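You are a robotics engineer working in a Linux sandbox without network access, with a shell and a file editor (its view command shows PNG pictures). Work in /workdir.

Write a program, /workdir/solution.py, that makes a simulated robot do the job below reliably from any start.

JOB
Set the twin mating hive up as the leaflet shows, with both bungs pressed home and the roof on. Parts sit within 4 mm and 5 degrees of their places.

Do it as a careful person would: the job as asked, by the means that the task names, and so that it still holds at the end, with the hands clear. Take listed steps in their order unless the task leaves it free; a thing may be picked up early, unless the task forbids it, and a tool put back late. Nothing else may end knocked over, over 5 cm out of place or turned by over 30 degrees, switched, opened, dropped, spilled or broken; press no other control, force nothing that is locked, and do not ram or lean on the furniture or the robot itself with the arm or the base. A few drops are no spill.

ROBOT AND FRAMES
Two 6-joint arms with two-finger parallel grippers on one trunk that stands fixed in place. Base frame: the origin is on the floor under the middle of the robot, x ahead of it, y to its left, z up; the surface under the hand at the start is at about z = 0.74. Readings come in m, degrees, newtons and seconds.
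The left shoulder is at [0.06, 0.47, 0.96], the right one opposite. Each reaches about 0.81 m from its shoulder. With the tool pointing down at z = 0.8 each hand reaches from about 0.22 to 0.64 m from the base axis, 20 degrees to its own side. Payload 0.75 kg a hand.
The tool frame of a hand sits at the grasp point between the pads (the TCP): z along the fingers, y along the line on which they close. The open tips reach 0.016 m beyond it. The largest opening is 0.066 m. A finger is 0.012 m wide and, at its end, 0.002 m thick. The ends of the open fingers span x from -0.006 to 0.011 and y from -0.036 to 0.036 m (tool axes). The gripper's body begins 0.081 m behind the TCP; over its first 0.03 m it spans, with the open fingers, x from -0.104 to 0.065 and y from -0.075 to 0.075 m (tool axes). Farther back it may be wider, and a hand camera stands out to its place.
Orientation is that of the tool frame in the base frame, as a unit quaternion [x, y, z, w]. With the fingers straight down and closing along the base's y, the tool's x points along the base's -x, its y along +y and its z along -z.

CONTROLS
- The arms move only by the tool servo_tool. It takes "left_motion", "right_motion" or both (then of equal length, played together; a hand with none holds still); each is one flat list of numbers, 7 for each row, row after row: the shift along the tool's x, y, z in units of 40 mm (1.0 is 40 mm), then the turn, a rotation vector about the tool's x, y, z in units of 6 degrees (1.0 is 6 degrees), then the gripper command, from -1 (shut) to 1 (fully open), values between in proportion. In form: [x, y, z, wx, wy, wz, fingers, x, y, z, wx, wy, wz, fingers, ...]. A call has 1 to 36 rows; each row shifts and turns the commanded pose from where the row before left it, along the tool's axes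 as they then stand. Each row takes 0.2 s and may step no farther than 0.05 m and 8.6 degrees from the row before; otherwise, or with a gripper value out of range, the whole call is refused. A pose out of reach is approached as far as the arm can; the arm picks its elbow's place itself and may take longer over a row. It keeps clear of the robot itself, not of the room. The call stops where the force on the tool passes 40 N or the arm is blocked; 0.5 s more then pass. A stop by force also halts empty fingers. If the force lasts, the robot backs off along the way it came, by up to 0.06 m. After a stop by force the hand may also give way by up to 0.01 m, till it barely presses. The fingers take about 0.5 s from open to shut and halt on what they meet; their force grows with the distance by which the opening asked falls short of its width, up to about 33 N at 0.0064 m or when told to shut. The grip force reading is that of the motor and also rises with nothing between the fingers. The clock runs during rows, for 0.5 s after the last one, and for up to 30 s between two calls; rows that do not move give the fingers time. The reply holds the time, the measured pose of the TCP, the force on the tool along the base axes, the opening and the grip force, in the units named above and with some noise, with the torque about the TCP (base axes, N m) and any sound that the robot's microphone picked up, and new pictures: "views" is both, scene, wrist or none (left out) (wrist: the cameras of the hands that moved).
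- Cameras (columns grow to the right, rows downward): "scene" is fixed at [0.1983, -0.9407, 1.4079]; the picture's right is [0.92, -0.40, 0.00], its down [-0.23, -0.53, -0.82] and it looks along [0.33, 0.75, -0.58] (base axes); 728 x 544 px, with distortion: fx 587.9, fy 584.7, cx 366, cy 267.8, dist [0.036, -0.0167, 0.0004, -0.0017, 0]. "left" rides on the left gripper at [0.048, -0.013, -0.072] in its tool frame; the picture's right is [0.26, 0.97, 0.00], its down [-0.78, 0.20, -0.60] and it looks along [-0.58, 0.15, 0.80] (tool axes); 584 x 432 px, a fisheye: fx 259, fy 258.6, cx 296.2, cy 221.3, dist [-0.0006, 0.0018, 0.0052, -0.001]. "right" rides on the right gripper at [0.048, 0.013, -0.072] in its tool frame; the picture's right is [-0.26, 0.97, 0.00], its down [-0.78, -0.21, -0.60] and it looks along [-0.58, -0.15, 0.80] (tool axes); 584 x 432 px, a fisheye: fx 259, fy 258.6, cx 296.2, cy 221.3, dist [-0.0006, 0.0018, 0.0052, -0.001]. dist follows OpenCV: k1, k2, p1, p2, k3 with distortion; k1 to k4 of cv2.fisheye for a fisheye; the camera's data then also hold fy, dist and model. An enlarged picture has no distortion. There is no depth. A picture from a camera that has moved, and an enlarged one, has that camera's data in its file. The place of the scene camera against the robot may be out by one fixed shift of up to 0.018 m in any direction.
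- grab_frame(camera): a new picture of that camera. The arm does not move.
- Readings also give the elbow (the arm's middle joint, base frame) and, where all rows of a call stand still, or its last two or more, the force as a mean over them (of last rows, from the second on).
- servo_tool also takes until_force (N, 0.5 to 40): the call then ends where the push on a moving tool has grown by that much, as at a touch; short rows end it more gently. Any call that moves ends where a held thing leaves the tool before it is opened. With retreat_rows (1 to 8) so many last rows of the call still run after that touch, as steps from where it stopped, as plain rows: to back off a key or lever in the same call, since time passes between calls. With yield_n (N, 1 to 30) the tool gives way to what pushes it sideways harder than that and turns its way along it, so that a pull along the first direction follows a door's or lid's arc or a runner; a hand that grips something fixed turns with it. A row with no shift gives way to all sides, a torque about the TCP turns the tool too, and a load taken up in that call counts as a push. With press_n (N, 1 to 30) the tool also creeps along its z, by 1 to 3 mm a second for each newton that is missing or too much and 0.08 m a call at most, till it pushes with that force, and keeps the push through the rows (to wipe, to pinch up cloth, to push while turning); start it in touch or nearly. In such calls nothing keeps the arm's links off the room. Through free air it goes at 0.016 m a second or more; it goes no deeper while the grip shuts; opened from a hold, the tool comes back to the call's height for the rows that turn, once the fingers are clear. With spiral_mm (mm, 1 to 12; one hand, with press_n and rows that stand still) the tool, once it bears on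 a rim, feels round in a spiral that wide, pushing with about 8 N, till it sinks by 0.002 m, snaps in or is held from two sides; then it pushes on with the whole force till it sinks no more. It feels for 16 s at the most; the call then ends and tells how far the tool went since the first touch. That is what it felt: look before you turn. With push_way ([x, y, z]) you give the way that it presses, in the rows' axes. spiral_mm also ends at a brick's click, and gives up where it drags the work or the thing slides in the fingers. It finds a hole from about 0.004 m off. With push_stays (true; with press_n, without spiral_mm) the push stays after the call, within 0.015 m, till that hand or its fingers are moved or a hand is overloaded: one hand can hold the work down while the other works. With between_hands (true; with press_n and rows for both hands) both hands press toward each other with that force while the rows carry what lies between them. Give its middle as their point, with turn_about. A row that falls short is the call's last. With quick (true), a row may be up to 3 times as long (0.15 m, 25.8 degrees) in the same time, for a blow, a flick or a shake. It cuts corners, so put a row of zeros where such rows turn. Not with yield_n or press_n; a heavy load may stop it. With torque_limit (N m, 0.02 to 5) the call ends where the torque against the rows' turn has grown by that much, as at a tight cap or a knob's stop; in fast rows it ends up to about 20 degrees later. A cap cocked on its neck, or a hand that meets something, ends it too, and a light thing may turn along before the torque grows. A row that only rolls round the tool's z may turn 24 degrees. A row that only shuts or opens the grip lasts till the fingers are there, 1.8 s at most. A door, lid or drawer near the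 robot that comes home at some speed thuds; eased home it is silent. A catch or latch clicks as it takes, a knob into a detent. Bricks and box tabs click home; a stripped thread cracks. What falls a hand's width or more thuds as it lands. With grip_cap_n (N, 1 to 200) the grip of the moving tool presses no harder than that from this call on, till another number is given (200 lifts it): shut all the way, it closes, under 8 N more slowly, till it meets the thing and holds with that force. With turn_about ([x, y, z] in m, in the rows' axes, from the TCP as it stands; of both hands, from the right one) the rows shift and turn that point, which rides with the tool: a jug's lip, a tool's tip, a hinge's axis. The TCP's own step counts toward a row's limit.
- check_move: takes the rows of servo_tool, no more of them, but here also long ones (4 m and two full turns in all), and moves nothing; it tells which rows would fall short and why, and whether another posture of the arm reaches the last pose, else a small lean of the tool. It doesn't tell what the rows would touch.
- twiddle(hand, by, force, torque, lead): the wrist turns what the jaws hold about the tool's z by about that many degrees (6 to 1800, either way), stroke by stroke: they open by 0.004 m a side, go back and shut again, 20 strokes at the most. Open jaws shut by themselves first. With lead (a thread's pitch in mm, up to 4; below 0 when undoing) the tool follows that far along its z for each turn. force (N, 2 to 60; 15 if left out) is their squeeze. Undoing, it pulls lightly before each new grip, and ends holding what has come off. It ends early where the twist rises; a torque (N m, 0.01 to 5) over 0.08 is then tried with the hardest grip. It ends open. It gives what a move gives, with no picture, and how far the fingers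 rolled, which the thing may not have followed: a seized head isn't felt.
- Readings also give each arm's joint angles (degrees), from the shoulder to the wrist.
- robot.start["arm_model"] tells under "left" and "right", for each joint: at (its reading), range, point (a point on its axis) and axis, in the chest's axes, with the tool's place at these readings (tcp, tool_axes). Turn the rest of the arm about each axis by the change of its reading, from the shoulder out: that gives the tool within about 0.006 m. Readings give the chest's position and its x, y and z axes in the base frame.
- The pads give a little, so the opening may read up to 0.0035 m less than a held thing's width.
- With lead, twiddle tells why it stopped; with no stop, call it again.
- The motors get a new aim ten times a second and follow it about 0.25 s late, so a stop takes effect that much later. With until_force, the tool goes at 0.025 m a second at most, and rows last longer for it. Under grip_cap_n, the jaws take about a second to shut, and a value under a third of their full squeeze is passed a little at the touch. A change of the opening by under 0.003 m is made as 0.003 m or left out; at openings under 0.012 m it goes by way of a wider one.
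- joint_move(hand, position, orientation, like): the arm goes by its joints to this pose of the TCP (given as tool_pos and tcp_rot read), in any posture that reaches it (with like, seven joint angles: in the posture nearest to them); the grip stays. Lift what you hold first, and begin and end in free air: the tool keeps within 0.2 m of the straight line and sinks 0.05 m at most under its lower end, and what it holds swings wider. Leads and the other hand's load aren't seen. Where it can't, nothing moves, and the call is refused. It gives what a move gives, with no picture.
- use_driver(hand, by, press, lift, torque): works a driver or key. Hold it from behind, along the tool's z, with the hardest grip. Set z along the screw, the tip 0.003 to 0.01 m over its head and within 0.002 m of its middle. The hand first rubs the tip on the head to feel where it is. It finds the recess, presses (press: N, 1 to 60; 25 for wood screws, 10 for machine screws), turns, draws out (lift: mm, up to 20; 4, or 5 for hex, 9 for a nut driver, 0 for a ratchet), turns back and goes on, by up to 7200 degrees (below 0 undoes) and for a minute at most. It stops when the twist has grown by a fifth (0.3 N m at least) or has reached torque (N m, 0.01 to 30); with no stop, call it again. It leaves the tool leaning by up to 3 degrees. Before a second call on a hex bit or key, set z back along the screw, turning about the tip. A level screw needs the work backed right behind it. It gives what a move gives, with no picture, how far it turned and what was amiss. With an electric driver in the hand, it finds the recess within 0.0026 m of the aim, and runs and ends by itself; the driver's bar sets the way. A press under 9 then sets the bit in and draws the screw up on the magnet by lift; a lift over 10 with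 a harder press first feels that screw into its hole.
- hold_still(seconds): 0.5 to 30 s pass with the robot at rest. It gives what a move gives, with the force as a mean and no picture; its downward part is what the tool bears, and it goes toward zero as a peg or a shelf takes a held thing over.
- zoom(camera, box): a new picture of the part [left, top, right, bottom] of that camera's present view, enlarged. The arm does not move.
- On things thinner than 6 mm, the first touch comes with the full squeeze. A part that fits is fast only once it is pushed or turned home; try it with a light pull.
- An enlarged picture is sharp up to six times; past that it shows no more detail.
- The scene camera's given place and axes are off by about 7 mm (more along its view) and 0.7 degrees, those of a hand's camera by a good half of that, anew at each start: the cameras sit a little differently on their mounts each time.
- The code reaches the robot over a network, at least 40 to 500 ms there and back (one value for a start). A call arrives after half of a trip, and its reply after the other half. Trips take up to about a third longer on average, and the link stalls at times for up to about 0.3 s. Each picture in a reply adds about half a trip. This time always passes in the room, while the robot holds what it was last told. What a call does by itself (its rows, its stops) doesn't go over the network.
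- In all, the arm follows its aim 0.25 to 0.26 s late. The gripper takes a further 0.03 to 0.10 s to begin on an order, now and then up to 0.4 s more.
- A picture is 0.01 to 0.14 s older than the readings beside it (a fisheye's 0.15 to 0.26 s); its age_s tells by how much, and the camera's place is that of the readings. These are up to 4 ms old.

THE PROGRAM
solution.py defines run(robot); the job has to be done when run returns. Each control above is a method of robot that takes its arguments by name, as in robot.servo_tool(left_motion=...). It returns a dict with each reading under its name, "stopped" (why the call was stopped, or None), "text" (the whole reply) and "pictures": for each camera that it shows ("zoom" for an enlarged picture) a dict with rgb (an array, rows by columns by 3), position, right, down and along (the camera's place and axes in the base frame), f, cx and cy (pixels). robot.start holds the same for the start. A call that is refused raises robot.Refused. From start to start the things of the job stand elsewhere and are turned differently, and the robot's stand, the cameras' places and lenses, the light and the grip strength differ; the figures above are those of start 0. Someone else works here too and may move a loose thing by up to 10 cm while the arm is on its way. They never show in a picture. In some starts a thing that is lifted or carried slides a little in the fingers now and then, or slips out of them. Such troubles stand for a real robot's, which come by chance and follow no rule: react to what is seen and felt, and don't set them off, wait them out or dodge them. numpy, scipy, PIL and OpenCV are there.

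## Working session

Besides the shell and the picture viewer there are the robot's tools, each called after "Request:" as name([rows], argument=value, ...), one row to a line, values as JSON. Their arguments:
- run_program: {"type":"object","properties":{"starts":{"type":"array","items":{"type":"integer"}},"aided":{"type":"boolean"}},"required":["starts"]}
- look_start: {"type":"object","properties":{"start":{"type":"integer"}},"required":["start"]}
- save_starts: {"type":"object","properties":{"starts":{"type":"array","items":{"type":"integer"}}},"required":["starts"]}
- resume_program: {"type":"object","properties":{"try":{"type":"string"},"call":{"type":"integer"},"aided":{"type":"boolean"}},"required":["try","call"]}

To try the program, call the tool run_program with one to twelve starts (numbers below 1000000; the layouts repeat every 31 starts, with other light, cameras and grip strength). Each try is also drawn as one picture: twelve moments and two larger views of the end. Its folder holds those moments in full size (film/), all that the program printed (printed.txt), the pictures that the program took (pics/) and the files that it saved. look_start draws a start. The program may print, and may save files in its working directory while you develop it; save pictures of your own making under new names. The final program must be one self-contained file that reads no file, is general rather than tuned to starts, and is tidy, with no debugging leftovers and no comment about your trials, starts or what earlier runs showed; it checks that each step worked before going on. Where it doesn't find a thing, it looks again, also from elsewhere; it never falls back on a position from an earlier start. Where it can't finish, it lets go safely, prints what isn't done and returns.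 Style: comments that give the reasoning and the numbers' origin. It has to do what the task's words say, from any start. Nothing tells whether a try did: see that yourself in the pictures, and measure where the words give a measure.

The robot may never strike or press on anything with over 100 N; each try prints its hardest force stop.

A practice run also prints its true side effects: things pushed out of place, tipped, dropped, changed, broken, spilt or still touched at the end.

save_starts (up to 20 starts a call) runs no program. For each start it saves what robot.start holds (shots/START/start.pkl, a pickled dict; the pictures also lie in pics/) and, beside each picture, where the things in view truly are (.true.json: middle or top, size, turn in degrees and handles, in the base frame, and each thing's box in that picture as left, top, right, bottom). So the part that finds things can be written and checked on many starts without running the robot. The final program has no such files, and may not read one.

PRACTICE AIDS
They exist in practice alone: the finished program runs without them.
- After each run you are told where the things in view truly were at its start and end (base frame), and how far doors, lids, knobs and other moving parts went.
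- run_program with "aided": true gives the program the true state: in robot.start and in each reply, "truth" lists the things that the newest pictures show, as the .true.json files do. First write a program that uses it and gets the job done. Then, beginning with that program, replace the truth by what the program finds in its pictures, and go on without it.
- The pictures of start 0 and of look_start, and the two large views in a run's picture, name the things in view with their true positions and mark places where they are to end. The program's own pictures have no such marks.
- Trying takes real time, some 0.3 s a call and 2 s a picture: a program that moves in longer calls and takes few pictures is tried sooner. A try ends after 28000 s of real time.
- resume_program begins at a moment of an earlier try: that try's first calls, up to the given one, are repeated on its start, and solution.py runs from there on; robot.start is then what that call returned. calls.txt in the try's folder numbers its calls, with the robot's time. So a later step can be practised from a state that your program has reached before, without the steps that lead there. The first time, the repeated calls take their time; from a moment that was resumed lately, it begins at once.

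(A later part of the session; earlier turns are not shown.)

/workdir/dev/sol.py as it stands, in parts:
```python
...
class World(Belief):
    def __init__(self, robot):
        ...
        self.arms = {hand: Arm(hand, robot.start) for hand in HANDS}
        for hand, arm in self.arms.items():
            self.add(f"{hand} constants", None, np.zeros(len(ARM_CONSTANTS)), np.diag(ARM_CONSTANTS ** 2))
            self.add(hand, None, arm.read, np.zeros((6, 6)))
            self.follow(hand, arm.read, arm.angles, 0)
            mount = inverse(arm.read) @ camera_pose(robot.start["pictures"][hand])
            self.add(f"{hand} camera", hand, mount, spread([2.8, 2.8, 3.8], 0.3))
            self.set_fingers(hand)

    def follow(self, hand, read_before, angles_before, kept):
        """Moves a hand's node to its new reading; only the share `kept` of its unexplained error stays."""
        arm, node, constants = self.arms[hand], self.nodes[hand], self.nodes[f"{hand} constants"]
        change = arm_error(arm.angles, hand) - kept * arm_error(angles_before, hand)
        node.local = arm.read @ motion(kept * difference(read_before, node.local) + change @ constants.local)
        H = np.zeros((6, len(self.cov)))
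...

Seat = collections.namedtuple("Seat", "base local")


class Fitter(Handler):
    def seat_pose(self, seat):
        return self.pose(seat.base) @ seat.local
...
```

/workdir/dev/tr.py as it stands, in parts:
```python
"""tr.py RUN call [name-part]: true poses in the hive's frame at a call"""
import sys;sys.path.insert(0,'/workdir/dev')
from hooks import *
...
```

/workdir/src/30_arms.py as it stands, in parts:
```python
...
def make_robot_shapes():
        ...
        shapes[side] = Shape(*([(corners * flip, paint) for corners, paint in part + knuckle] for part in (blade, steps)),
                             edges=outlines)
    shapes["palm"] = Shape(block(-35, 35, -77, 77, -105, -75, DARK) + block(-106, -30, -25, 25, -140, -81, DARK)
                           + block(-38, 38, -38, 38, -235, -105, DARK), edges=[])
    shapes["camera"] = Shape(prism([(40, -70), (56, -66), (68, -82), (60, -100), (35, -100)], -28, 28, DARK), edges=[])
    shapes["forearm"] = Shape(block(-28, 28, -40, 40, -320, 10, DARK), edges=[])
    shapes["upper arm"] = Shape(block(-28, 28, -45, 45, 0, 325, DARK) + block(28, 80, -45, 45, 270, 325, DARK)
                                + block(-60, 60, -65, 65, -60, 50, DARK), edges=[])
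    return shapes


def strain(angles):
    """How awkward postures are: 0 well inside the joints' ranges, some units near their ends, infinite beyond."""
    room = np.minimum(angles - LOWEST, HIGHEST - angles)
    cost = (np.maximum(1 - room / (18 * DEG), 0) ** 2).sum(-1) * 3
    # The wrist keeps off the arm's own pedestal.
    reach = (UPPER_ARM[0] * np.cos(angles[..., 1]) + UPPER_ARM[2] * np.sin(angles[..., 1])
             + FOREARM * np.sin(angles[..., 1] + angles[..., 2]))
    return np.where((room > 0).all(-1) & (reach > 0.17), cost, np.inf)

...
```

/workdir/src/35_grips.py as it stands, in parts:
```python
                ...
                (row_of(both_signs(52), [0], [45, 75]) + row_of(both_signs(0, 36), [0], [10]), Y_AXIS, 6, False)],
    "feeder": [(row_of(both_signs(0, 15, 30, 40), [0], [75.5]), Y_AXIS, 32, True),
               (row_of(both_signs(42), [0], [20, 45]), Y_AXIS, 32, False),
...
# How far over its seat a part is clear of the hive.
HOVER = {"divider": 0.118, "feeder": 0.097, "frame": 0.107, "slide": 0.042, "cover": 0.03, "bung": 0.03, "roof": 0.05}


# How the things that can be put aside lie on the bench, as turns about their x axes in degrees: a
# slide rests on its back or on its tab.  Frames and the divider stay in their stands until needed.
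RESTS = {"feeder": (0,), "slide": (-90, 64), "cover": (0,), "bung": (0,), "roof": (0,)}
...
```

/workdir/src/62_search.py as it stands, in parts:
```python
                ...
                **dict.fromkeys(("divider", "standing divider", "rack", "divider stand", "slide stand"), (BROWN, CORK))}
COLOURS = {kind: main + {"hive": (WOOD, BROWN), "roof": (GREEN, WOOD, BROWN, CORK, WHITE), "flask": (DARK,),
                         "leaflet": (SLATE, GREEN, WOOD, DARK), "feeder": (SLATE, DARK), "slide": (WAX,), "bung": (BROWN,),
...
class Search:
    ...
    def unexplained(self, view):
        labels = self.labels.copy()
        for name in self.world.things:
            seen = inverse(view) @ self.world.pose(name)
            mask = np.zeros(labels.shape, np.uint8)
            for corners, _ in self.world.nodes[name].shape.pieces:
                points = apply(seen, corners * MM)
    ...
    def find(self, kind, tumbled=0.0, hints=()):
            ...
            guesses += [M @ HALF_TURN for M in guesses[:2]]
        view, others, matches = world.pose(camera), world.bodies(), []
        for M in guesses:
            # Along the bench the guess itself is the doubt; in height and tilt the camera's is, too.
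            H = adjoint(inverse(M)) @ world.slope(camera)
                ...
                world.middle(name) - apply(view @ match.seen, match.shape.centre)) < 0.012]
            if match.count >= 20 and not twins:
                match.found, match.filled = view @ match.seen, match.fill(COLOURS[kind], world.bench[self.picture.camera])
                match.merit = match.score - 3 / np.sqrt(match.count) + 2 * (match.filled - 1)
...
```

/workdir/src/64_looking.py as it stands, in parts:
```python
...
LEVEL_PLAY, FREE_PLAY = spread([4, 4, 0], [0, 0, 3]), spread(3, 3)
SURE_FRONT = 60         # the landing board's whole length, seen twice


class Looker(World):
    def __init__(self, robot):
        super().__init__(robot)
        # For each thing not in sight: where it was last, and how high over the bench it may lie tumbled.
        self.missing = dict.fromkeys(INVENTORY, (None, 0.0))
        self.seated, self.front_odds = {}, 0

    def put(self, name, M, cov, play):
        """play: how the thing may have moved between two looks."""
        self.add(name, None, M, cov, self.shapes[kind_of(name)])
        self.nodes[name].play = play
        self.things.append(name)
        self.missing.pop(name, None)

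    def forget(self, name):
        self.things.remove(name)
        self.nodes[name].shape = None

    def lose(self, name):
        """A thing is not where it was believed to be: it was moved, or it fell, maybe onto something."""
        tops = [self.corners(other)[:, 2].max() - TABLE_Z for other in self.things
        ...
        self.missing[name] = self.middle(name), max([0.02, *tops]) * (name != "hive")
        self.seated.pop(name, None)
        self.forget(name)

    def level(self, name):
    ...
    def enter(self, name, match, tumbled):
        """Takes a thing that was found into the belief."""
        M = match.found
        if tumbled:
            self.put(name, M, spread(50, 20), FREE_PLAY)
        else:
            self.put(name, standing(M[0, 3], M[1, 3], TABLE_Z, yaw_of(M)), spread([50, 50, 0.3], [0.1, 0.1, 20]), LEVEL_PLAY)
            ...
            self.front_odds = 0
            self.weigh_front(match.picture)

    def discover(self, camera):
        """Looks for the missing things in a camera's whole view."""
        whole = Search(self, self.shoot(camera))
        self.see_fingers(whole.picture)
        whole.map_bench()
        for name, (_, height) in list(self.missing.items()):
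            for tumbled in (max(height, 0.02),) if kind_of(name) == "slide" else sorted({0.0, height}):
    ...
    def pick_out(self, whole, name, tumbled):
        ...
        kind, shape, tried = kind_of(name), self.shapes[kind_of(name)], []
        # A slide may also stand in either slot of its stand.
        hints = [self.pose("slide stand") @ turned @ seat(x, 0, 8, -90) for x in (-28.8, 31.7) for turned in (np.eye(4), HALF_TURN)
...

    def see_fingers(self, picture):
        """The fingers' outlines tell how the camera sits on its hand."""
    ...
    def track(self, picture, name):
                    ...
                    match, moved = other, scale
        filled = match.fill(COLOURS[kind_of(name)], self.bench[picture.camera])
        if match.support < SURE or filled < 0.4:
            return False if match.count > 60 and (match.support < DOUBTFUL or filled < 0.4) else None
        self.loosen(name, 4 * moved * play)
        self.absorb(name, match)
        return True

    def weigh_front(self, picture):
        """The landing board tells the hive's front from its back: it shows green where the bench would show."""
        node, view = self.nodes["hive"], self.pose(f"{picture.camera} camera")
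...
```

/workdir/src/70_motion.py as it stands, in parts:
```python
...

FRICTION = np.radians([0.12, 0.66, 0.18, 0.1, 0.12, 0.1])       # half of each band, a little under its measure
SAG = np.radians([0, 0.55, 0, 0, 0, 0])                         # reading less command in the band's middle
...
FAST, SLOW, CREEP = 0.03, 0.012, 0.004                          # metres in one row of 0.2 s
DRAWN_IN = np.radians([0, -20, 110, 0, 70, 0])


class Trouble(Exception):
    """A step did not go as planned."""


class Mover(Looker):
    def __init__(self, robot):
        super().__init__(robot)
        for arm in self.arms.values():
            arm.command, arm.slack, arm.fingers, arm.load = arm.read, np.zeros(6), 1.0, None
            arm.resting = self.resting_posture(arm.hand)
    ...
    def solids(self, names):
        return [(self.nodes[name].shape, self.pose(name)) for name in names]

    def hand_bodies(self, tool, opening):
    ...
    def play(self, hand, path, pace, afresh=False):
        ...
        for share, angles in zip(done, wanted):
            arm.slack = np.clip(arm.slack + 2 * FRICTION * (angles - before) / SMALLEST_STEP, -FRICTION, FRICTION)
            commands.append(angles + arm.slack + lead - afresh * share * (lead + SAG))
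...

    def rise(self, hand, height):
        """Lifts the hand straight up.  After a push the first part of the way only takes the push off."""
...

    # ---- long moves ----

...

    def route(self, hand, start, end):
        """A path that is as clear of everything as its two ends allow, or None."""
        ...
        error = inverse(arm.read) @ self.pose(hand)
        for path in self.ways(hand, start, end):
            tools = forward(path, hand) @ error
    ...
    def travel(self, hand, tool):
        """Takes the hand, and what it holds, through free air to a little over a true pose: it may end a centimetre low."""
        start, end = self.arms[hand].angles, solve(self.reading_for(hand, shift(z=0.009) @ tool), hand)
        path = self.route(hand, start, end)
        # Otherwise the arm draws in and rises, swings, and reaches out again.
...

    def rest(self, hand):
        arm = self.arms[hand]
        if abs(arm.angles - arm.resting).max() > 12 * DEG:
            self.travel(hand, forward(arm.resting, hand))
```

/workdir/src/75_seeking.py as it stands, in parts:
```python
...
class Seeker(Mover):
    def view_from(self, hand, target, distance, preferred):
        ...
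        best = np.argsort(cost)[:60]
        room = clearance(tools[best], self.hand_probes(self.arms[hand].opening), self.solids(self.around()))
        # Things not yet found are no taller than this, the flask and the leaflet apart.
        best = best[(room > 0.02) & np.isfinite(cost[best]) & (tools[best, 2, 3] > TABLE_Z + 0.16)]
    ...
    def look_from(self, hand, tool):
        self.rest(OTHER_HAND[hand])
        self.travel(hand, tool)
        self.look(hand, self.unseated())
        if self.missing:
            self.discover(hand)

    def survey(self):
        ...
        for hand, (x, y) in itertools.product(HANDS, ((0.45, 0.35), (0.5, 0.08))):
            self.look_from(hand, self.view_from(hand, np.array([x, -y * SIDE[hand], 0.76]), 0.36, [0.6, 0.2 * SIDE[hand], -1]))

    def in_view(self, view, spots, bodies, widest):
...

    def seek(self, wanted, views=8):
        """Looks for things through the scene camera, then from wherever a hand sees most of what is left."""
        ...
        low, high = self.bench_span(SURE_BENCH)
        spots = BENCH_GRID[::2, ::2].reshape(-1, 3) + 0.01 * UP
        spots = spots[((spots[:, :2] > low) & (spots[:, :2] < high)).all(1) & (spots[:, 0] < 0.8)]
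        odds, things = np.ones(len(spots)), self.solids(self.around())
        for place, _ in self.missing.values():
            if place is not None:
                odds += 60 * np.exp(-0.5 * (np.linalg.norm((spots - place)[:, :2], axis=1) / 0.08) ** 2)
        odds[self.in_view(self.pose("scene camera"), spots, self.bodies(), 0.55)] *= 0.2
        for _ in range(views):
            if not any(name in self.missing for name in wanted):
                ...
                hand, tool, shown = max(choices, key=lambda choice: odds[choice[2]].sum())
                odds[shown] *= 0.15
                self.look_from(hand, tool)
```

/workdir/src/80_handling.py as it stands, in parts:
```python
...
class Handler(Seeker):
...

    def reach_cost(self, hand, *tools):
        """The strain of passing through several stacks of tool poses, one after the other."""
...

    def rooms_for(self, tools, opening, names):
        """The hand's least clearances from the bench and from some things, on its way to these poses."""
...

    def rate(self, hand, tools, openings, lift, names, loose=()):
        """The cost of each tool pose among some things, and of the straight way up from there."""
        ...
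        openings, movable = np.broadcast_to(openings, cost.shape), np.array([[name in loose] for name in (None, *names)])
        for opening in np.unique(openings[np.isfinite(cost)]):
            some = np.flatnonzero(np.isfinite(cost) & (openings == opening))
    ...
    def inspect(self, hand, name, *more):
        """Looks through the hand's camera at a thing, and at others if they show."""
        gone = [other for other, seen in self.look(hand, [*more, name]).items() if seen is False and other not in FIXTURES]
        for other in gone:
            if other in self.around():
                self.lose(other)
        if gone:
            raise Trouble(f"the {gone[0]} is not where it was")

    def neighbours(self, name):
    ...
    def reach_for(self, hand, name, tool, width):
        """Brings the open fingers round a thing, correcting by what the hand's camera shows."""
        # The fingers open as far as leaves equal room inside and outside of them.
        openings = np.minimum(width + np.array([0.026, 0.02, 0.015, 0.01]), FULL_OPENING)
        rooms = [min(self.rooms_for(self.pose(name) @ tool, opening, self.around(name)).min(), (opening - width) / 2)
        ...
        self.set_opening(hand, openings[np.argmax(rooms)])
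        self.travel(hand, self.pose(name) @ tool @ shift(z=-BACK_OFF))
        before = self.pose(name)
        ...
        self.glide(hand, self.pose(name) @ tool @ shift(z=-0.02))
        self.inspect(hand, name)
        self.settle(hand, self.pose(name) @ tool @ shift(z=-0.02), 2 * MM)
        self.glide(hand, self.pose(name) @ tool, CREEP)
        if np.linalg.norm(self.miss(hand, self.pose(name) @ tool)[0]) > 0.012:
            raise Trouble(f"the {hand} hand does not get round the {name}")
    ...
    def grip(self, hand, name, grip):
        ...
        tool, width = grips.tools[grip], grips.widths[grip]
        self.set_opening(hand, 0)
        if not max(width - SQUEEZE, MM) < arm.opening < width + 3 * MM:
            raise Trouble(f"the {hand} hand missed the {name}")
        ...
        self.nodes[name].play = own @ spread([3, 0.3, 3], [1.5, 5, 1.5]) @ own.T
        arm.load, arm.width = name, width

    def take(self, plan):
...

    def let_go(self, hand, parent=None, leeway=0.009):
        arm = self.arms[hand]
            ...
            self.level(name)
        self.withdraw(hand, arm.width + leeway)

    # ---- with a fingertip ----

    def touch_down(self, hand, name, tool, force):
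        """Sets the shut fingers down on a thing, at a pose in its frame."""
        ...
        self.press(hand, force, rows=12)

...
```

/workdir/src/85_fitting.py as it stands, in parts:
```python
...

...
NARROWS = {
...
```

```bash
cd /workdir; cat > /tmp/e1.py <<'E'
import sys;sys.path.insert(0,'/workdir/dev')
from ed import *
# ---- arms
sub('30_arms.py','''                             edges=outlines)
''','''                             edges=outlines)
        # The fingers go into narrow gaps, so their tapering ends get a probe every 5 mm of each edge.
        taper = Shape([(blade[0][0] * flip, DARK)])
        near_tip = taper.points[(taper.ranks < 0.2) & (taper.points[:, 2] > -22 * MM)]
        shapes[side].probes = np.vstack([shapes[side].probes, near_tip])
''')
sub('30_arms.py','''                                + block(-60, 60, -65, 65, -60, 50, DARK), edges=[])
''','''                                + block(-60, 60, -65, 65, -60, 50, DARK), edges=[])
    # The plate and the two pedestals, as large as check_move shows the robot to shun them.
    shapes["mount"] = Shape(block(-100, 178, -600, 600, 700, 850, DARK)
                            + mirrored(block(-52, 172, 358, 582, 850, 935, DARK), "y"), edges=[])
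''')
sub('30_arms.py','''def strain(angles):
    """How awkward postures are: 0 well inside the joints' ranges, some units near their ends, infinite beyond."""
    room = np.minimum(angles - LOWEST, HIGHEST - angles)
''','''def strain(angles, leeway=0.0):
    """How awkward postures are: 0 well inside the joints' ranges, some units near their ends, infinite beyond."""
    room = np.minimum(angles - LOWEST, HIGHEST - angles)
''')
sub('30_arms.py','(room > 0).all(-1) & (reach > 0.17)','(room > -leeway).all(-1) & (wrist_reach(angles) > 0.17)')
sub('30_arms.py','''    reach = (UPPER_ARM[0] * np.cos(angles[..., 1]) + UPPER_ARM[2] * np.sin(angles[..., 1])
             + FOREARM * np.sin(angles[..., 1] + angles[..., 2]))
''','')
sub('30_arms.py','''def strain(angles''','''def wrist_reach(angles):
    """How far out the wrist is from the waist's axis."""
    return (UPPER_ARM[0] * np.cos(angles[..., 1]) + UPPER_ARM[2] * np.sin(angles[..., 1])
            + FOREARM * np.sin(angles[..., 1] + angles[..., 2]))


def strain(angles''')
# ---- grips
sub('35_grips.py','''"bung": 0.03, "roof": 0.05}
''','''"bung": 0.03, "roof": 0.05}
# Beside a hanging part there is little room for the fingers; once its lugs are in their 13 mm deep
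# notches it is left to drop the rest.
DROP = collections.defaultdict(float, feeder=0.005, frame=0.005)
''')
sub('35_grips.py','both_signs(0, 15, 30, 40), [0], [75.5])','both_signs(0, 15, 30, 40), [0], [76])')

# ---- motion
between('70_motion.py','FRICTION = ','SAG = ','')
sub('70_motion.py','''DRAWN_IN = np.radians([0, -20, 110, 0, 70, 0])

''','''DRAWN_IN = np.radians([0, -20, 110, 0, 70, 0])
STIFFNESS = np.array([43, 265, 227, 10, 37, 10])                # N m per radian, from pushing with the fingertips
STAND_OFF = 0.015       # a long move ends up to a centimetre off its aim, so it ends this far from all things


def take_up(slack, before, after):
    """Where the commands stand in their bands after the joints have moved."""
    # Half of each band, a little under its measure; the shoulder's grows with its load.
    band = np.radians([0.1, 0.28 + 0.92 * wrist_reach(after), 0.22, 0.1, 0.12, 0.1])
    return np.clip(slack + 2 * band * (after - before) / SMALLEST_STEP, -band, band)

''')
sub('70_motion.py','np.clip(arm.slack + 2 * FRICTION * (angles - before) / SMALLEST_STEP, -FRICTION, FRICTION)','take_up(arm.slack, before, angles)')
sub('70_motion.py','''        return [(self.nodes[name].shape, self.pose(name)) for name in names]
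''','''        return [(self.nodes[name].shape, self.pose(name)) for name in names] + [(self.robot_shapes["mount"], np.eye(4))]
''')
between('70_motion.py','    def rise(self','    # ---- long moves','''    def nudge(self, hand, offset):
        """Shifts the hand straight.  After a push the first part of the way only takes the push off."""
        goal = pose(p=offset) @ self.pose(hand)
        for _ in range(3):
            self.glide(hand, goal, afresh=True)
            self.anchor(hand)
            if self.miss(hand, goal)[0] @ unit(offset) > -6 * MM:
                return
        raise Trouble(f"the {hand} hand does not come free")

    def press(self, hand, force, rows=6, sway=None, way=-UP):
        """Lets the hand sink until it pushes with a force; sway lists shifts to go through meanwhile."""
        arm = self.arms[hand]
        before, shifts = arm.angles, np.zeros((rows, 3)) if sway is None else sway
        self.send(hand, pose(p=shifts) @ arm.command, press_n=force, push_way=(way @ arm.read[:3, :3]).tolist())
        arm.slack = take_up(arm.slack, before, arm.angles)
        self.anchor(hand)

    def bear_down(self, hand, force):
        """Pushes straight down with the fingertips.  The soft joints give way sideways, so the command goes askew."""
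        arm = self.arms[hand]
        slope = arm.read[:3, :3] @ adjoint(pose(p=-FINGERTIP))[:3] @ jacobian(arm.angles, hand)
        way = unit(slope / STIFFNESS @ slope.T @ -UP)
        self.press(hand, force * -way[2], rows=12, way=way)

''')
between('70_motion.py','    def route(self','        for path in self.ways','''    def surroundings(self, hand):
        """The probes of a hand and its load, and all that they have to keep clear of."""
        arm = self.arms[hand]
        probes = self.hand_probes(arm.opening)
        if arm.load:
            probes = np.vstack([probes, self.load_probes(arm.load, self.nodes[arm.load].local)])
        return probes, self.solids(self.around()) + self.arm_bodies(OTHER_HAND[hand])

    def way_out(self, hand, tool, room):
        """The shortest straight shift that gives a hand at a pose that much room, or the most there is."""
        ways = unit(np.vstack([UP, -tool[:3, 2], COMPASS[::12] + 0.4 * UP]))
        lengths = np.arange(0, 0.1, 0.008)
        offsets = ways[:, None] * lengths[:, None]
        tools = pose(p=offsets) @ tool
        rooms = clearance(tools, *self.surroundings(hand))
        costs = lengths + 8 * np.maximum(room - rooms, 0) + 0.01 * (np.arange(len(ways)) > 1)[:, None]
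        # On its way the hand must not get into anything, nor out of reach.
        barred = (rooms < min(rooms[0, 0], 3 * MM) - 1.5 * MM) | np.isinf(strain(solve(tools, hand), 7 * DEG))
        costs[:, 1:][np.cumsum(barred[:, 1:], axis=1) > 0] = np.inf
        return offsets.reshape(-1, 3)[np.argmin(costs)]

    def route(self, hand, start, end):
        """A path that is as clear of everything as its two ends allow, or None."""
        probes, obstacles = self.surroundings(hand)
        error = inverse(self.arms[hand].read) @ self.pose(hand)
''')
sub('70_motion.py','''        """Takes the hand, and what it holds, through free air to a little over a true pose: it may end a centimetre low."""
        start, end = self.arms[hand].angles, solve(self.reading_for(hand, shift(z=0.009) @ tool), hand)
''','''        """Takes the hand, and what it holds, through free air to near a true pose; it tends to end low."""
        offset = self.way_out(hand, self.pose(hand), 0.6 * STAND_OFF)
        if offset.any():
            self.nudge(hand, offset)
        tool = shift(z=0.007) @ tool
        tool = pose(p=self.way_out(hand, tool, STAND_OFF)) @ tool
        start, end = self.arms[hand].angles, solve(self.reading_for(hand, tool), hand)
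''')

# ---- looking
sub('64_looking.py','''        self.seated, self.front_odds = {}, 0
''','''        self.seated, self.front_odds = {}, 0
        # Things that only one view has shown so far, and the poses of those that a second view did not bear out.
        self.unconfirmed, self.phantoms = {}, []

    def seat_pose(self, seat):
        return self.pose(seat.base) @ seat.local

    def free_seats(self, kind):
        seats = [Seat("hive", M) for M in SEATS.get(kind, ())]
        if kind == "bung":
            # A bung follows its cover's hole: its 6 mm stem goes into a board whose top is at 10 mm.
            seats = [Seat(name, shift(z=4 * MM)) for name in self.seated if kind_of(name) == "cover"]
        taken = [self.seat_pose(seat)[:3, 3] for name, seat in self.seated.items() if kind_of(name) == kind]
        return [seat for seat in seats if all(np.linalg.norm(self.seat_pose(seat)[:3, 3] - place) > 0.01 for place in taken)]
''')
sub('64_looking.py','''

class Looker''','''
Seat = collections.namedtuple("Seat", "base local")


class Looker''')
sub('64_looking.py','''        self.seated.pop(name, None)
        self.forget(name)
''','''        if name in self.unconfirmed:
            self.phantoms.append((kind_of(name), self.pose(name)))
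            self.missing[name] = self.unconfirmed.pop(name)[0]
        self.seated.pop(name, None)
        self.forget(name)
''')
sub('64_looking.py','''        M = match.found
        if tumbled:
''','''        M = match.found
        if tumbled:
            self.unconfirmed[name] = self.missing[name], match.view[:3, 3]
''')
between('64_looking.py','        # A slide may also stand in either','    def see_fingers','''        # A slide may also stand in either slot of its stand, and a part that got lost may be in a seat.
        hints = [self.pose("slide stand") @ turned @ seat(x, 0, 8, -90) for x in (-28.8, 31.7) for turned in (np.eye(4), HALF_TURN)
                 if kind == "slide" and "slide stand" in self.things]
        place = self.missing[name][0]
        if place is not None and "hive" in self.things:
            hints += [self.seat_pose(seat) for seat in self.free_seats(kind)]

        def odds(match):
            return match.merit - (0 if place is None else np.linalg.norm(match.found[:3, 3] - place) / 0.2)

        for guess in sorted(whole.find(kind, tumbled, hints), key=odds, reverse=True):
            middle = apply(guess.found, shape.centre)
            if (guess.support < DOUBTFUL or guess.filled < 0.4 or len(tried) == 3
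                    or any(np.linalg.norm(middle - other) < shape.radius / 2 for other in tried)):
                continue
            tried.append(middle)
            close = self.shoot(whole.picture.camera, apply(guess.found, shape.corners), 0.02)
            matches = Search(self, close).find(kind, tumbled, [guess.found, *hints])
            if matches and matches[0].filled > 0.55 and matches[0].support > (DOUBTFUL if name in ROUGH else SURE):
                self.enter(name, matches[0], tumbled)
                return

''')
sub('64_looking.py','''        filled = match.fill(COLOURS[kind_of(name)], self.bench[picture.camera])
''','''        # Seen from close by, the hive's shaded inside loses its colour; its many edges tell enough.
        filled = 1.0 if name == "hive" else match.fill(COLOURS[kind_of(name)], self.bench[picture.camera])
''')
sub('64_looking.py','''        self.absorb(name, match)
        return True
''','''        self.absorb(name, match)
        if name in self.unconfirmed and np.linalg.norm(match.view[:3, 3] - self.unconfirmed[name][1]) > 0.1:
            del self.unconfirmed[name]
        return True
''')
# ---- search
sub('62_search.py','''        view, others, matches = world.pose(camera), world.bodies(), []
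        for M in guesses:
''','''        view, matches = world.pose(camera), []
        for M in guesses:
            # Whatever is in the hive has gone along with it.
            with world.imagining({"hive": M} if kind == "hive" else {}):
                others = world.bodies()
''')
sub('62_search.py','''            if match.count >= 20 and not twins:
''','''            twins += [other for other_kind, other in world.phantoms if other_kind == kind and self.alike(kind, other, view @ match.seen)]
            if match.count >= 20 and not twins:
''')
sub('62_search.py','''        for name in self.world.things:
            seen = inverse''','''        for name in self.world.things:
            if name in self.world.seated and "hive" in self.world.missing:
                continue
            seen = inverse''')
sub('62_search.py','''COLOURS = {kind: main + {"hive": (WOOD, BROWN),''','''COLOURS = {kind: main + {"hive": (WOOD, BROWN),''')

# ---- seeking
sub('75_seeking.py','''        room = clearance(tools[best], self.hand_probes(self.arms[hand].opening), self.solids(self.around()))
''','''        room = clearance(tools[best], *self.surroundings(hand))
''')
sub('75_seeking.py','''        self.rest(OTHER_HAND[hand])
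        self.travel(hand, tool)
        self.look(hand, self.unseated())
''','''        self.rest(OTHER_HAND[hand])
        self.set_opening(hand, FULL_OPENING)
        self.travel(hand, tool)
        self.look(hand, self.unseated())
''')
sub('75_seeking.py','''            self.look_from(hand, self.view_from(hand, np.array([x, -y * SIDE[hand], 0.76]), 0.36, [0.6, 0.2 * SIDE[hand], -1]))
''','''            tool = self.view_from(hand, np.array([x, -y * SIDE[hand], 0.76]), 0.36, [0.6, 0.2 * SIDE[hand], -1])
            if tool is not None:
                self.look_from(hand, tool)
''')
sub('75_seeking.py','''    def seek(self''','''    def close_up(self, name):
        """Brings a hand's camera to where it sees most of a thing; returns that hand."""
        shape, choices = self.nodes[name].shape, []
        spots, things = apply(self.pose(name), shape.points[::10]), self.solids(self.around())
        for hand, _ in itertools.product(HANDS, range(8)):
            tool = self.view_from(hand, self.middle(name), 0.17 + shape.radius, self.rng.normal(size=3) - UP)
            if tool is not None:
                view = tool @ self.nodes[f"{hand} camera"].local
                shown = self.in_view(view, spots, things + self.hand_bodies(tool, FULL_OPENING)[:2], 0.55)
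                choices.append((len(shown) * self.rng.uniform(0.8, 1), hand, tool))
        if not choices:
            raise Trouble(f"no hand can get a view of the {name}")
        _, hand, tool = max(choices, key=lambda choice: choice[0])
        self.rest(OTHER_HAND[hand])
        self.travel(hand, tool)
        self.set_opening(hand, FULL_OPENING)
        return hand

    def seek(self''')
sub('75_seeking.py','''        spots = BENCH_GRID[::2, ::2].reshape(-1, 3) + 0.01 * UP
        spots = spots[((spots[:, :2] > low) & (spots[:, :2] < high)).all(1) & (spots[:, 0] < 0.8)]
        odds, things = np.ones(len(spots)), self.solids(self.around())
''','''        spots = BENCH_GRID[::2, ::2].reshape(-1, 3)
        spots = spots[((spots[:, :2] > low) & (spots[:, :2] < high)).all(1) & (spots[:, 0] < 0.8)]
        odds, things = np.ones(len(spots)), self.solids(self.around())
        # Each spot is lifted onto whatever stands there, as seen from far above.
        above = pose(turn(0, np.pi), (0.5, 0, TABLE_Z + 5))
        seen = apply(inverse(above), spots)
        spots[:, 2] = above[2, 3] + 0.01 - trace(things, above, seen / seen[:, 2:])[0]
''')
sub('75_seeking.py','''                self.look_from(hand, tool)
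''' if False else '''                odds[shown] *= 0.15
                self.look_from(hand, tool)
''','''                odds[shown] *= 0.15
                self.look_from(hand, tool)
        # Nothing else was found, so a pose that was rejected may have been right after all.
        if any(name in self.missing for name in wanted):
            self.phantoms = []
''')
E
python /tmp/e1.py && grep -n "self.rise\|FRICTION" src/*.py
```

```text
src/80_handling.py:160:        self.rise(hand, lift)
src/80_handling.py:230:        self.rise(hand, 0.05)
src/85_fitting.py:173:            self.rise(hand, 0.03)
src/90_job.py:75:                    self.rise(hand, self.lift_for(arm.load))
```

```bash
cd /workdir; cat > /tmp/e2.py <<'E'
import sys;sys.path.insert(0,'/workdir/dev')
from ed import *
f='80_handling.py'
between(f,'    def reach_cost(','    def rooms_for','''    def reach_cost(self, hand, *tools, leeway=0.0):
        """The strain of passing through several stacks of tool poses, one after the other."""
        angles = np.array([solve(stack, hand) for stack in tools])
        swing = abs(angles - angles[0]).max((0, -1))
        return strain(angles, leeway).max(0) + np.where(swing < 60 * DEG, (swing / (40 * DEG)) ** 2, np.inf)

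''')
between(f,'    def rate(','        for opening in np.unique','''    def opening_for(self, tool, width, names, leeways):
        """The fingers open as far as leaves equal room inside and outside of them."""
        openings = np.minimum(width + np.array(leeways) * MM, FULL_OPENING)
        return max(openings, key=lambda opening: min(self.rooms_for(tool, opening, names).min(), (opening - width) / 2))

    def rate(self, hand, tools, openings, lift, names, loose=(), leeway=0.0):
        """The cost of each tool pose among some things, and of the straight way up from there."""
        cost = self.reach_cost(hand, tools, shift(z=lift) @ tools, tools @ shift(z=-BACK_OFF), leeway=leeway)
        openings, movable = np.broadcast_to(openings, cost.shape), np.array([[name in loose] for name in ("bench", *names, "mount")])
''')
sub(f,'''        gone = [other for other, seen in self.look(hand, [*more, name]).items() if seen is False and other not in FIXTURES]
        for other in gone:
            if other in self.around():
                self.lose(other)
        if gone:
            raise Trouble(f"the {gone[0]} is not where it was")
''','''        seen = self.look(hand, [*more, name])
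        if seen.get("hive") is False and self.look("scene", ["hive"], self.corners("hive"))["hive"]:
            seen["hive"] = None
        self.miss_none(seen)
        return seen

    def miss_none(self, seen):
        gone = [name for name in seen if seen[name] is False and name not in FIXTURES]
        for name in set(gone) & set(self.around()):
            self.lose(name)
        if gone:
            raise Trouble(f"the {gone[0]} is not where it was")
''')
between(f,'        # The fingers open as far as leaves equal room inside and outside of them.\n        openings = np.minimum(width + np.array([0.026','        self.travel(hand, self.pose(name) @ tool @ shift(z=-BACK_OFF))','''        self.set_opening(hand, self.opening_for(self.pose(name) @ tool, width, self.around(name), (26, 20, 15, 10)))
''')
sub(f,'''        self.inspect(hand, name)
        self.settle(hand, self.pose(name) @ tool @ shift(z=-0.02), 2 * MM)
''','''        self.inspect(hand, name)
        self.miss_none({name: name not in self.unconfirmed})
        self.settle(hand, self.pose(name) @ tool @ shift(z=-0.02), 2 * MM)
''')
sub(f,'        arm.load, arm.width = name, width\n','        arm.load, arm.width, arm.attempts = name, width, 0\n')
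sub(f,'self.rise(hand, lift)','self.nudge(hand, lift * UP)')
sub(f,'self.rise(hand, 0.05)','self.nudge(hand, 0.05 * UP)')
sub(f,'def let_go(self, hand, parent=None, leeway=0.009):','def let_go(self, hand, parent=None, leeways=(16, 12, 8, 5)):')
sub(f,'        self.withdraw(hand, arm.width + leeway)\n','        self.withdraw(hand, self.opening_for(self.pose(hand), arm.width, self.around(name), leeways))\n')
sub(f,'self.let_go(hand, leeway=0.014)','self.let_go(hand)')
sub(f,'self.let_go(hand, leeway=0.03)','self.let_go(hand, leeways=(30,))')
sub(f,'def touch_down(self, hand, name, tool, force):','def touch_down(self, hand, name, tool):')
sub(f,'self.press(hand, force, rows=12)','self.press(hand, 2, rows=10)')
sub(f,'inverse(M) @ tool, 2)','inverse(M) @ tool)')
sub(f,'''        self.set_opening(hand, 0)
        self.travel(hand, shift(z=0.025)''','''        self.rest(OTHER_HAND[hand])
        self.set_opening(hand, 0)
        self.travel(hand, shift(z=0.025)''')
sub(f,'''        self.rest(OTHER_HAND[hand])
        self.touch_down''','''        self.touch_down''')

f='70_motion.py'
sub(f,'''        self.press(hand, force * -way[2], rows=12, way=way)
''','''        # A stop by force only means that the push was firm enough.
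        with contextlib.suppress(Trouble):
            self.press(hand, force * -way[2], rows=12, way=way)
        self.nudge(hand, -0.025 * way)
''')
sub(f,'''    def rest(self, hand):
        arm = self.arms[hand]
        if abs(arm.angles - arm.resting).max() > 12 * DEG:
            self.travel(hand, forward(arm.resting, hand))
''','''    def at_rest(self, hand):
        return abs(self.arms[hand].angles - self.arms[hand].resting).max() < 12 * DEG

    def rest(self, hand):
        if not self.at_rest(hand):
            self.travel(hand, forward(self.arms[hand].resting, hand))
''')

f='64_looking.py'
sub(f,'        self.seated, self.front_odds = {}, 0\n','        self.seated, self.unchecked, self.front_odds = {}, [], 0\n')
sub(f,'''        self.seated.pop(name, None)
        self.forget(name)
''','''        self.unseat(name)
        self.forget(name)

    def seat(self, name, seat):
        """Takes a part to be in a seat, until a check says otherwise."""
        self.attach(name, seat.base)
        self.seated[name] = seat
        self.unchecked.append(name)

    def unseat(self, name):
        self.seated.pop(name, None)
        self.unchecked = [other for other in self.unchecked if other != name]
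''')
sub(f,'''            self.weigh_front(match.picture)

''','''            self.weigh_front(match.picture)
        elif "hive" in self.things:
            for (base, local), turned in itertools.product(self.free_seats(kind_of(name)), likenesses(kind_of(name))):
                distance, angle = gap(self.pose(base) @ local @ turned, M)
                if distance < 6 * MM and angle < 10 * DEG and name not in self.seated:
                    self.seat(name, Seat(base, local @ turned))

''')
sub('75_seeking.py','''            if tool is not None:
                self.look_from(hand, tool)

''','''            if tool is not None:
                with contextlib.suppress(Trouble):
                    self.look_from(hand, tool)

''')
sub('75_seeking.py','''        self.set_opening(hand, FULL_OPENING)
        self.travel(hand, tool)
        self.look(hand, self.unseated())
''','''        self.travel(hand, tool)
        if self.arms[hand].fingers < 1:
            self.set_opening(hand, FULL_OPENING)
        self.look(hand, self.unseated())
''')

f='85_fitting.py'
between(f,'# A part goes through one','    def setting_costs','''# A part goes through one or two narrows on its way down.  For each: the height over its seat at
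# which it would first touch, the height by which it is through, the level of the edge that has to
# enter, and how exactly that is lined up (mm).
NARROWS = {
    "divider": [(105, 92, 0, 0.8)],
    "feeder": [(86, 78, 0, 2.5), (13, 8, 73, 1)],
    "frame": [(96, 88, 0, 2.5), (13, 8, 83, 1)],
    "slide": [(32, 3, 0, 0.8)],
    "cover": [(4.5, 2, 0, 1)],
    "bung": [(6, 3.2, 0, 0.8)],
    "roof": [(20, 3, 0, 1.2)],
}
PRESSES = 3     # how often a bung is pressed without a snap


def sweep(offset, radius):
    """Shifts that lead to a place and twice round it."""
    angles = np.linspace(0, 4 * np.pi, 17)[1:, None] if radius else np.zeros((3, 1))
    circle = np.c_[np.cos(angles), np.sin(angles), 0 * angles] * radius * np.minimum(angles / np.pi, 1)
    return np.vstack([np.outer([1 / 3, 2 / 3, 1], offset), offset + circle, offset])


class Fitter(Handler):
    def __init__(self, robot):
        super().__init__(robot)
        self.presses, self.snapped = collections.Counter(), set()

    # ---- choosing ----

''')
between(f,'    def setting_costs','    def values','''    def setting_costs(self, hand, kind, tools, openings, names, loose=(), leeway=0.0):
        """For each hold the cost of its best free seat, and that seat."""
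        # Any turn of a bung is as good as another: its holds cover them all, a single hold needs them all.
        turns = likenesses(kind)[:1 if kind == "bung" and len(tools) > 1 else None]
        seats = [Seat(base, local @ turned) for base, local in self.free_seats(kind) for turned in turns]
        costs = np.array([self.rate(hand, shift(z=DROP[kind]) @ self.seat_pose(seat) @ tools, openings, HOVER[kind], names, loose, leeway)
                          for seat in seats])
        return costs.min(0), [seats[index] for index in costs.argmin(0)]

''')
sub(f,'tools, widths = grips.tools[grips.fit], grips.widths[grips.fit]','tools, openings = grips.tools[grips.fit], grips.widths[grips.fit] + SETTING_ROOM')
sub(f,'kind, tools, widths, names, loose)\n            values','kind, tools, openings, names, loose)\n            values')
sub(f,'widths[best] + 0.003','openings[best]')
sub(f,'PRESSES = 3     # how often a bung is pressed without a snap\n','''SETTING_ROOM = 0.009    # plans leave room for the fingers to open this much, about twice what they need
PRESSES = 3             # how often a bung is pressed without a snap
''')
sub(f,'''        """Takes a part of a kind, or something that is in its way."""''','''        """Takes a part of a kind, or something that is in its way; False if no hand can reach its seats."""''')
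sub(f,'''                raise Trouble(f"no hand can reach the place of a {kind}")
            return self.pick_up_any(blockers)
''','''                return False
            self.pick_up_any(blockers)
            return True
''')
sub(f,'''        self.pick_up(min(plans, key=lambda plan: plan.cost))
''','''        self.pick_up(min(plans, key=lambda plan: plan.cost))
        return True
''')
sub(f,'''        (cost,), (seat,) = self.setting_costs(hand, kind, held[None], arm.width, self.around())
''','''        # A hold never comes out quite as planned, so it is judged more mildly than plans are.
        (cost,), (seat,) = self.setting_costs(hand, kind, held[None], arm.width + 3 * MM, self.around(), leeway=3 * DEG)
        cost += 9 * arm.attempts
''')
sub(f,'''        self.set_in(hand, arm.load, seat)

''','''        arm.attempts += 1
        self.set_in(hand, arm.load, seat)

    # ---- setting ----

''')
between(f,'    def off_seat',None,'''    def off_seat(self, name, seat, M=None):
        """How far a part's middle lies off a seat, and its turn; a bung may be turned any way about its axis."""
        M, centre = inverse(self.pose(seat.base)) @ (self.pose(name) if M is None else M), self.nodes[name].shape.centre
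        turned = Rotation.from_matrix(M[:3, :3] @ seat.local[:3, :3].T).as_rotvec()
        return apply(M, centre) - apply(seat.local, centre), turned * [1, 1, kind_of(name) != "bung"]

    def watch(self, hand, name, seat, scene=False):
        """Looks at a held part and its seat together; through the scene camera too where the part hides its seat."""
        bases = sorted({"hive", seat.base}, reverse=True)
        if not self.inspect(hand, name, *bases)["hive"]:
            self.miss_none({"hive": self.look("scene", [*bases, name], self.corners(name, "hive"))["hive"]})
        elif scene:
            self.look("scene", [*bases, name], self.corners(name))

    def aim(self, name, seat, height):
        M = shift(z=height) @ self.seat_pose(seat)
        if kind_of(name) == "slide":
            # A slide is lined up a little off the wall.  It then leans its lower edge on the wall,
            # which leads it into the 4 mm slot, and it comes upright as it goes in.
            lean, nearer = (np.interp(height / MM, (12, 28, 36, 41), values) for values in ((0, 5, 5, 5), (0, 2, 2, -2.5)))
            M = M @ pose(turn(0, lean * DEG), nearer * MM * Y_AXIS)
        return M @ inverse(self.nodes[name].local)

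    def line_up(self, hand, name, seat, height, point, within):
        """Moves and looks in turn until a look finds nothing more to correct."""
        for attempt in range(4):
            self.settle(hand, self.aim(name, seat, height), within, point=point)
            self.watch(hand, name, seat, scene=not attempt and within < 2 * MM)
            if self.settle(hand, self.aim(name, seat, height), 1.4 * within, point=point, tries=0, height=7 * MM):
                return

    def lower(self, hand, name, seat, touch, through, point):
        """Lowers a part through a narrows in short steps.  If it catches, it is pushed lightly, drawn to its place and swayed."""
        def height():
            return self.miss(hand, self.aim(name, seat, 0), point)[0][2]

        self.glide(hand, self.aim(name, seat, min(touch + 4 * MM, height() - 2 * MM)), CREEP, point)
        self.glide(hand, self.aim(name, seat, max(touch - 4 * MM, 0)), CREEP, point)
        self.anchor(hand)
        stalls = 0
        for _ in range(10):
            before = height()
            if before < through or stalls == 3:
                break
            if before < touch - 2.5 * MM and not stalls:
                self.glide(hand, self.aim(name, seat, max(through - 3.5 * MM, before - 9 * MM)), CREEP, point, afresh=True)
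            else:
                # Under the push the hand follows sideways by only about three quarters.
                off = self.miss(hand, self.aim(name, seat, before), point)[0] * [1, 1, 0]
                self.press(hand, 2, sway=sweep(-1.3 * off, (0, 2, 3.5)[stalls] * MM))
            stalls = 0 if height() < before - 1.2 * MM else stalls + 1
        return height() < through

    def set_in(self, hand, name, seat):
        kind, self.heard = kind_of(name), ""
        self.rest(OTHER_HAND[hand])
        self.travel(hand, self.aim(name, seat, HOVER[kind]))
        self.watch(hand, name, seat)
        for touch, through, level, within in np.array(NARROWS[kind]) * MM:
            for _ in range(3):
                point = apply(self.nodes[name].local, level * UP)
                self.line_up(hand, name, seat, touch + LINE_UP, point, within)
                sunk = self.lower(hand, name, seat, touch, through, point)
                # The hand also sinks where the part turns between the fingers instead of going in.
                self.watch(hand, name, seat, scene=through < 0.01)
                off, turned = self.off_seat(name, seat)
                if np.linalg.norm(turned) > 10 * DEG:
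                    raise Trouble(f"the {name} has turned in the fingers")
                if off[2] + 0.6 * np.linalg.norm(turned[:2]) * self.nodes[name].shape.radius < through + (3 if sunk else 1) * MM:
                    break
            else:
                raise Trouble(f"the {name} does not go in")
        if kind == "divider":
            for height in (0.06, 0.03, 0.008):
                self.glide(hand, self.aim(name, seat, height), CREEP, afresh=True)
            self.press(hand, 4, rows=8)
        self.presses[name] = 0
        self.snapped.discard(name)
        self.seat(name, seat)
        self.let_go(hand, seat.base)
        self.note_snap(name)

    def note_snap(self, name):
        if "snap" in self.heard:
            self.snapped.add(name)

    def press_home(self, name):
        """Pushes on the middle of a bung with shut fingers, as upright as either arm can hold them."""
        tools = leaning(self.rng, 3000) @ pose(p=-FINGERTIP)
        tools[:, :3, 3] += apply(self.pose(name), self.nodes[name].shape.high * UP)
        costs = {hand: self.rate(hand, tools, 0, 0.03, self.around(name)) + 25 * (1 + tools[:, 2, 2])
                 + 0.3 * gap(self.pose(hand), tools)[1] for hand in HANDS}
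        hand, self.heard = min(HANDS, key=lambda hand: costs[hand].min()), ""
        if np.isinf(costs[hand].min()):
            raise Trouble(f"no hand can press the {name}")
        self.touch_down(hand, name, inverse(self.pose(name)) @ tools[np.argmin(costs[hand])])
        self.presses[name] += 1
        self.unchecked.append(name)
        try:
            self.bear_down(hand, 30)        # the firmest push that such a fit may need
        finally:
            self.note_snap(name)
        self.nudge(hand, 0.03 * UP)
        self.set_opening(hand, 0.05)

    # ---- checking ----

    def fits(self, name, seat, M=None):
        """The job allows 4 mm and 5 degrees; the rest is left for the error of seeing."""
        off, turned = self.off_seat(name, seat, M)
        return np.linalg.norm(off) < 3.6 * MM and abs(off[2]) < 3 * MM and np.linalg.norm(turned) < 4 * DEG

    def vote(self, picture, name, seat):
        """1 if a picture shows a part in its seat, -1 if it shows it elsewhere or not at all, 0 if it cannot tell."""
        self.add(name, seat.base, seat.local, SEATED_PLAY, self.nodes[name].shape)
        there = self.match(picture, name)
        if there.count < 25:
            return 0
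        other = max((self.match(picture, name, scale * FREE_PLAY) for scale in (1, 4)),
                    key=lambda match: match.score if match.count > 0.6 * there.count else -np.inf)
        best = other if other.count > 0.6 * there.count and other.score > there.score + 0.4 else there
        if best.support < SURE:
            return -int(there.count > 60)
        return (1 if best.support > 0.6 else 0) if self.fits(name, seat, best.view @ best.seen) else -1

    def check_seat(self, name):
        """Looks whether a part sits right; where the first pictures do not agree that it does, a close view decides."""
        seat, left, pictures, votes = self.seated[name], self.nodes[name].local, [], []

        def consult(camera):
            pictures.append(self.shoot(camera, self.corners(name) if camera == "scene" else None))
            self.track(pictures[-1], "hive")
            if seat.base != "hive":
                self.track(pictures[-1], seat.base)
            votes.append(self.vote(pictures[-1], name, seat))

        for camera in (*(hand for hand in HANDS if not self.at_rest(hand)), "scene"):
            consult(camera)
        if min(votes) < 0 or not any(votes):
            self.miss_none(self.look("scene", ["hive"], self.corners("hive")))
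            consult(self.close_up(name))
            votes[-1] *= 1.5
        good = sum(votes) > 0
        self.add(name, seat.base, *((seat.local, SEATED_PLAY) if good else (left, FREE_PLAY)), self.nodes[name].shape)
        self.nodes[name].play = SEATED_PLAY if good else FREE_PLAY
        seen = [self.track(picture, name) for picture, vote in zip(pictures, votes) if vote > 0 or not good]
        self.unseat(name)
        if good:
            self.seated[name] = seat
        else:
            self.miss_none({name: any(seen)})
            raise Trouble(f"the {name} does not sit right")

    def audit(self, kinds):
        """Looks again at parts that were set before; any that seems amiss is then checked."""
        picture = self.shoot("scene", self.corners("hive"))
        self.miss_none({"hive": self.track(picture, "hive")})
        self.unchecked += [name for name, seat in self.seated.items() if kind_of(name) in kinds
                           and (self.track(picture, name) is False or not self.fits(name, seat))]
''')
sub('64_looking.py','SURE_FRONT = 60','SEATED_PLAY = spread([1.2, 1.2, 0.7], [0.5, 0.5, 0.8])\nSURE_FRONT = 60')

f='88_siting.py'
sub(f,'if name not in self.loose()]','if name not in (*self.loose(), *self.seated)]')
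sub(f,'next(name for name in self.things if kind_of(name) == kind)','next(name for name in self.unseated() if kind_of(name) == kind)')
between(f,'        total, hive = np.zeros','                best = np.full','''        total, floor = np.zeros(len(sites)), lying(self.shapes["hive"], np.eye(3))
        parts = [(self.shapes["hive"], floor)]
        for kind, seats in SEATS.items():
            parts += [(self.shapes[kind], floor @ seat) for seat in seats]
            if sum(kind_of(name) == kind for name in self.seated) == len(seats):
                continue
            grips, entry = self.grips[kind], self.entry_costs(kind)
            usable = grips.fit & grips.off_bench(lying(self.shapes[kind], np.eye(3)))
            probes = self.hand_probes(grips.widths[usable].max() + SETTING_ROOM)
            for index, seat in enumerate(seats, len(parts) - len(seats)):
                tools = (seat @ likenesses(kind)[:2 - (kind == "bung"), None] @ grips.tools[usable]).reshape(-1, 4, 4)
                free = clearance(floor @ shift(z=DROP[kind]) @ tools, probes, parts[:index] + parts[index + 1:]) > -MM
                if kind == "bung":
                    # Upright fingers reach 0.56 m from the shoulder; to press on a bung they had better not lean much.
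                    far = np.min([np.linalg.norm(((sites @ seat)[:, :3, 3] - shoulder(hand))[:, :2], axis=1) for hand in HANDS], axis=0)
                    total += (np.maximum(far - 0.56, 0) / 0.045) ** 2
''')
sub(f,'''                cost = self.rate(hand, M @ grips.tools[holds], 0.03, 0, self.around("hive"))
''','''                with self.imagining({"hive": M}):
                    cost = self.rate(hand, M @ grips.tools[holds], 0.03, 0, self.around("hive"))
''')
sub(f,'self.let_go(hand, leeway=0.016)','self.let_go(hand)')

f='90_job.py'
between(f,'PATIENCE = ','    def refit','''PATIENCE = 40           # steps without a part more in its seat
# Before these parts hide them, and at the end, the parts that were set earlier are looked at again.
AUDITS = {"cover": ("divider", "feeder", "frame"), "roof": ("cover", "bung"), None: ("slide", "roof")}


class Builder(Siter):
    def __init__(self, robot):
        super().__init__(robot)
        self.sited, self.audits = False, dict(AUDITS)

    def next_kind(self):
        return next((kind for kind in SEATS if self.free_seats(kind)), None)

    def needed(self):
        return [name for name in self.missing if name not in (*ROUGH, "slide stand")]

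    def step(self):
        """Does the next thing that is to be done; False once there is none."""
        holder, needed = next((hand for hand in HANDS if self.arms[hand].load), None), self.needed()
        unpressed = [name for name in self.seated
                     if kind_of(name) == "bung" and name not in self.snapped and self.presses[name] < PRESSES]
        if needed and not (holder and "hive" in self.things):
            self.seek(needed)
            if self.needed():
                raise Trouble(f"the {self.needed()[0]} is nowhere to be seen")
        elif holder and self.sited and kind_of(self.arms[holder].load) == self.next_kind():
            self.deliver(holder)
        elif holder:
            self.put_down(holder)
        elif self.unchecked:
            self.check_seat(self.unchecked[0])
        elif unpressed:
            self.press_home(unpressed[0])
        elif self.next_kind() in self.audits:
            for hand in HANDS:
                self.rest(hand)
            self.audit(self.audits.pop(self.next_kind()))
        elif self.next_kind():
            self.keep_clear = []
            self.review("scene", [name for name in self.unseated() if name not in FIXTURES])
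            if not self.needed():
                self.sited = self.fetch(self.next_kind()) if self.sited else not self.move_hive()
        else:
            return False
        return True

''')
sub(f,'self.let_go(hand, leeway=0.016)','self.let_go(hand)')
sub(f,'self.rise(hand, self.lift_for(arm.load))','self.nudge(hand, UP * (self.lift_for(arm.load) if "hive" in self.things else RIM * MM))')
sub(f,'elif abs(arm.angles - arm.resting).max() > 12 * DEG:','elif not self.at_rest(hand):')
sub(f,'            with contextlib.suppress(Trouble):\n','            with contextlib.suppress(*self.mishaps):\n')
sub(f,'except (Trouble, self.robot.Refused) as trouble:','except self.mishaps as trouble:')
sub(f,'        self.sited, self.audits = False, dict(AUDITS)\n','''        self.sited, self.audits = False, dict(AUDITS)
        # A plan that finds no choice at all ends in one of the last two.
        self.mishaps = Trouble, robot.Refused, ValueError, LookupError
''')
between(f,'        for hand in HANDS:\n            with contextlib.suppress(Trouble, self.robot.Refused)','\n\ndef run','''        for hand, arm in self.arms.items():
            with contextlib.suppress(*self.mishaps):
                if arm.load:
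                    self.put_down(hand)
            # Failing that, the thing is set down on whatever is under it.
            with contextlib.suppress(*self.mishaps):
                if arm.load:
                    for _ in range(4):
                        self.press(hand, 2, rows=30)
                    self.let_go(hand)
            with contextlib.suppress(*self.mishaps):
                self.rest(hand)
''')
sub(f,'''        print(f"Not done: {amiss}.  Still to be set: {', '.join(left)}.")
''','''        print(f"Not done: {amiss}.  Still to be set: {', '.join(left) or 'nothing'}.")
    for name in builder.seated:
        if kind_of(name) == "bung" and name not in builder.snapped:
            print(f"Not sure: {name} was not heard to snap home.")
''')
E
python /tmp/e2.py && python build.py && grep -n "def seat\|seat(" src/*.py | head -20
```

```text
src/35_grips.py:101:def seat(x, y, z, yaw_deg):
src/35_grips.py:107:    "divider": [seat(0, 0, FLOOR, 90)],
src/35_grips.py:108:    "feeder": [seat(x, 0, LEDGE - 73, 90) for x in FEEDER_SLOTS],
src/35_grips.py:109:    "frame": [seat(x, 0, LEDGE - 83, 90) for x in FRAME_SLOTS],
src/35_grips.py:110:    "slide": [seat(x, -72.5, FLOOR, 0) for x in ENTRANCES],
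src/35_grips.py:111:    "cover": [seat(x, 0, RIM - 4.5, 0) for x in COVER_PLACES],
src/35_grips.py:112:    "bung": [seat(x, 0, RIM - 0.5, 0) for x in COVER_PLACES],
src/35_grips.py:113:    "roof": [seat(0, 0, 100, 0)],
src/64_looking.py:30:    def seat_pose(self, seat):
src/64_looking.py:60:        self.unseat(name)
src/64_looking.py:63:    def seat(self, name, seat):
src/64_looking.py:69:    def unseat(self, name):
src/64_looking.py:105:                    self.seat(name, Seat(base, local @ turned))
src/64_looking.py:121:        hints = [self.pose("slide stand") @ turned @ seat(x, 0, 8, -90) for x in (-28.8, 31.7) for turned in (np.eye(4), HALF_TURN)
src/85_fitting.py:107:    def off_seat(self, name, seat, M=None):
src/85_fitting.py:172:                off, turned = self.off_seat(name, seat)
src/85_fitting.py:185:        self.seat(name, seat)
src/85_fitting.py:216:        off, turned = self.off_seat(name, seat, M)
src/85_fitting.py:232:    def check_seat(self, name):
src/85_fitting.py:253:        self.unseat(name)
```

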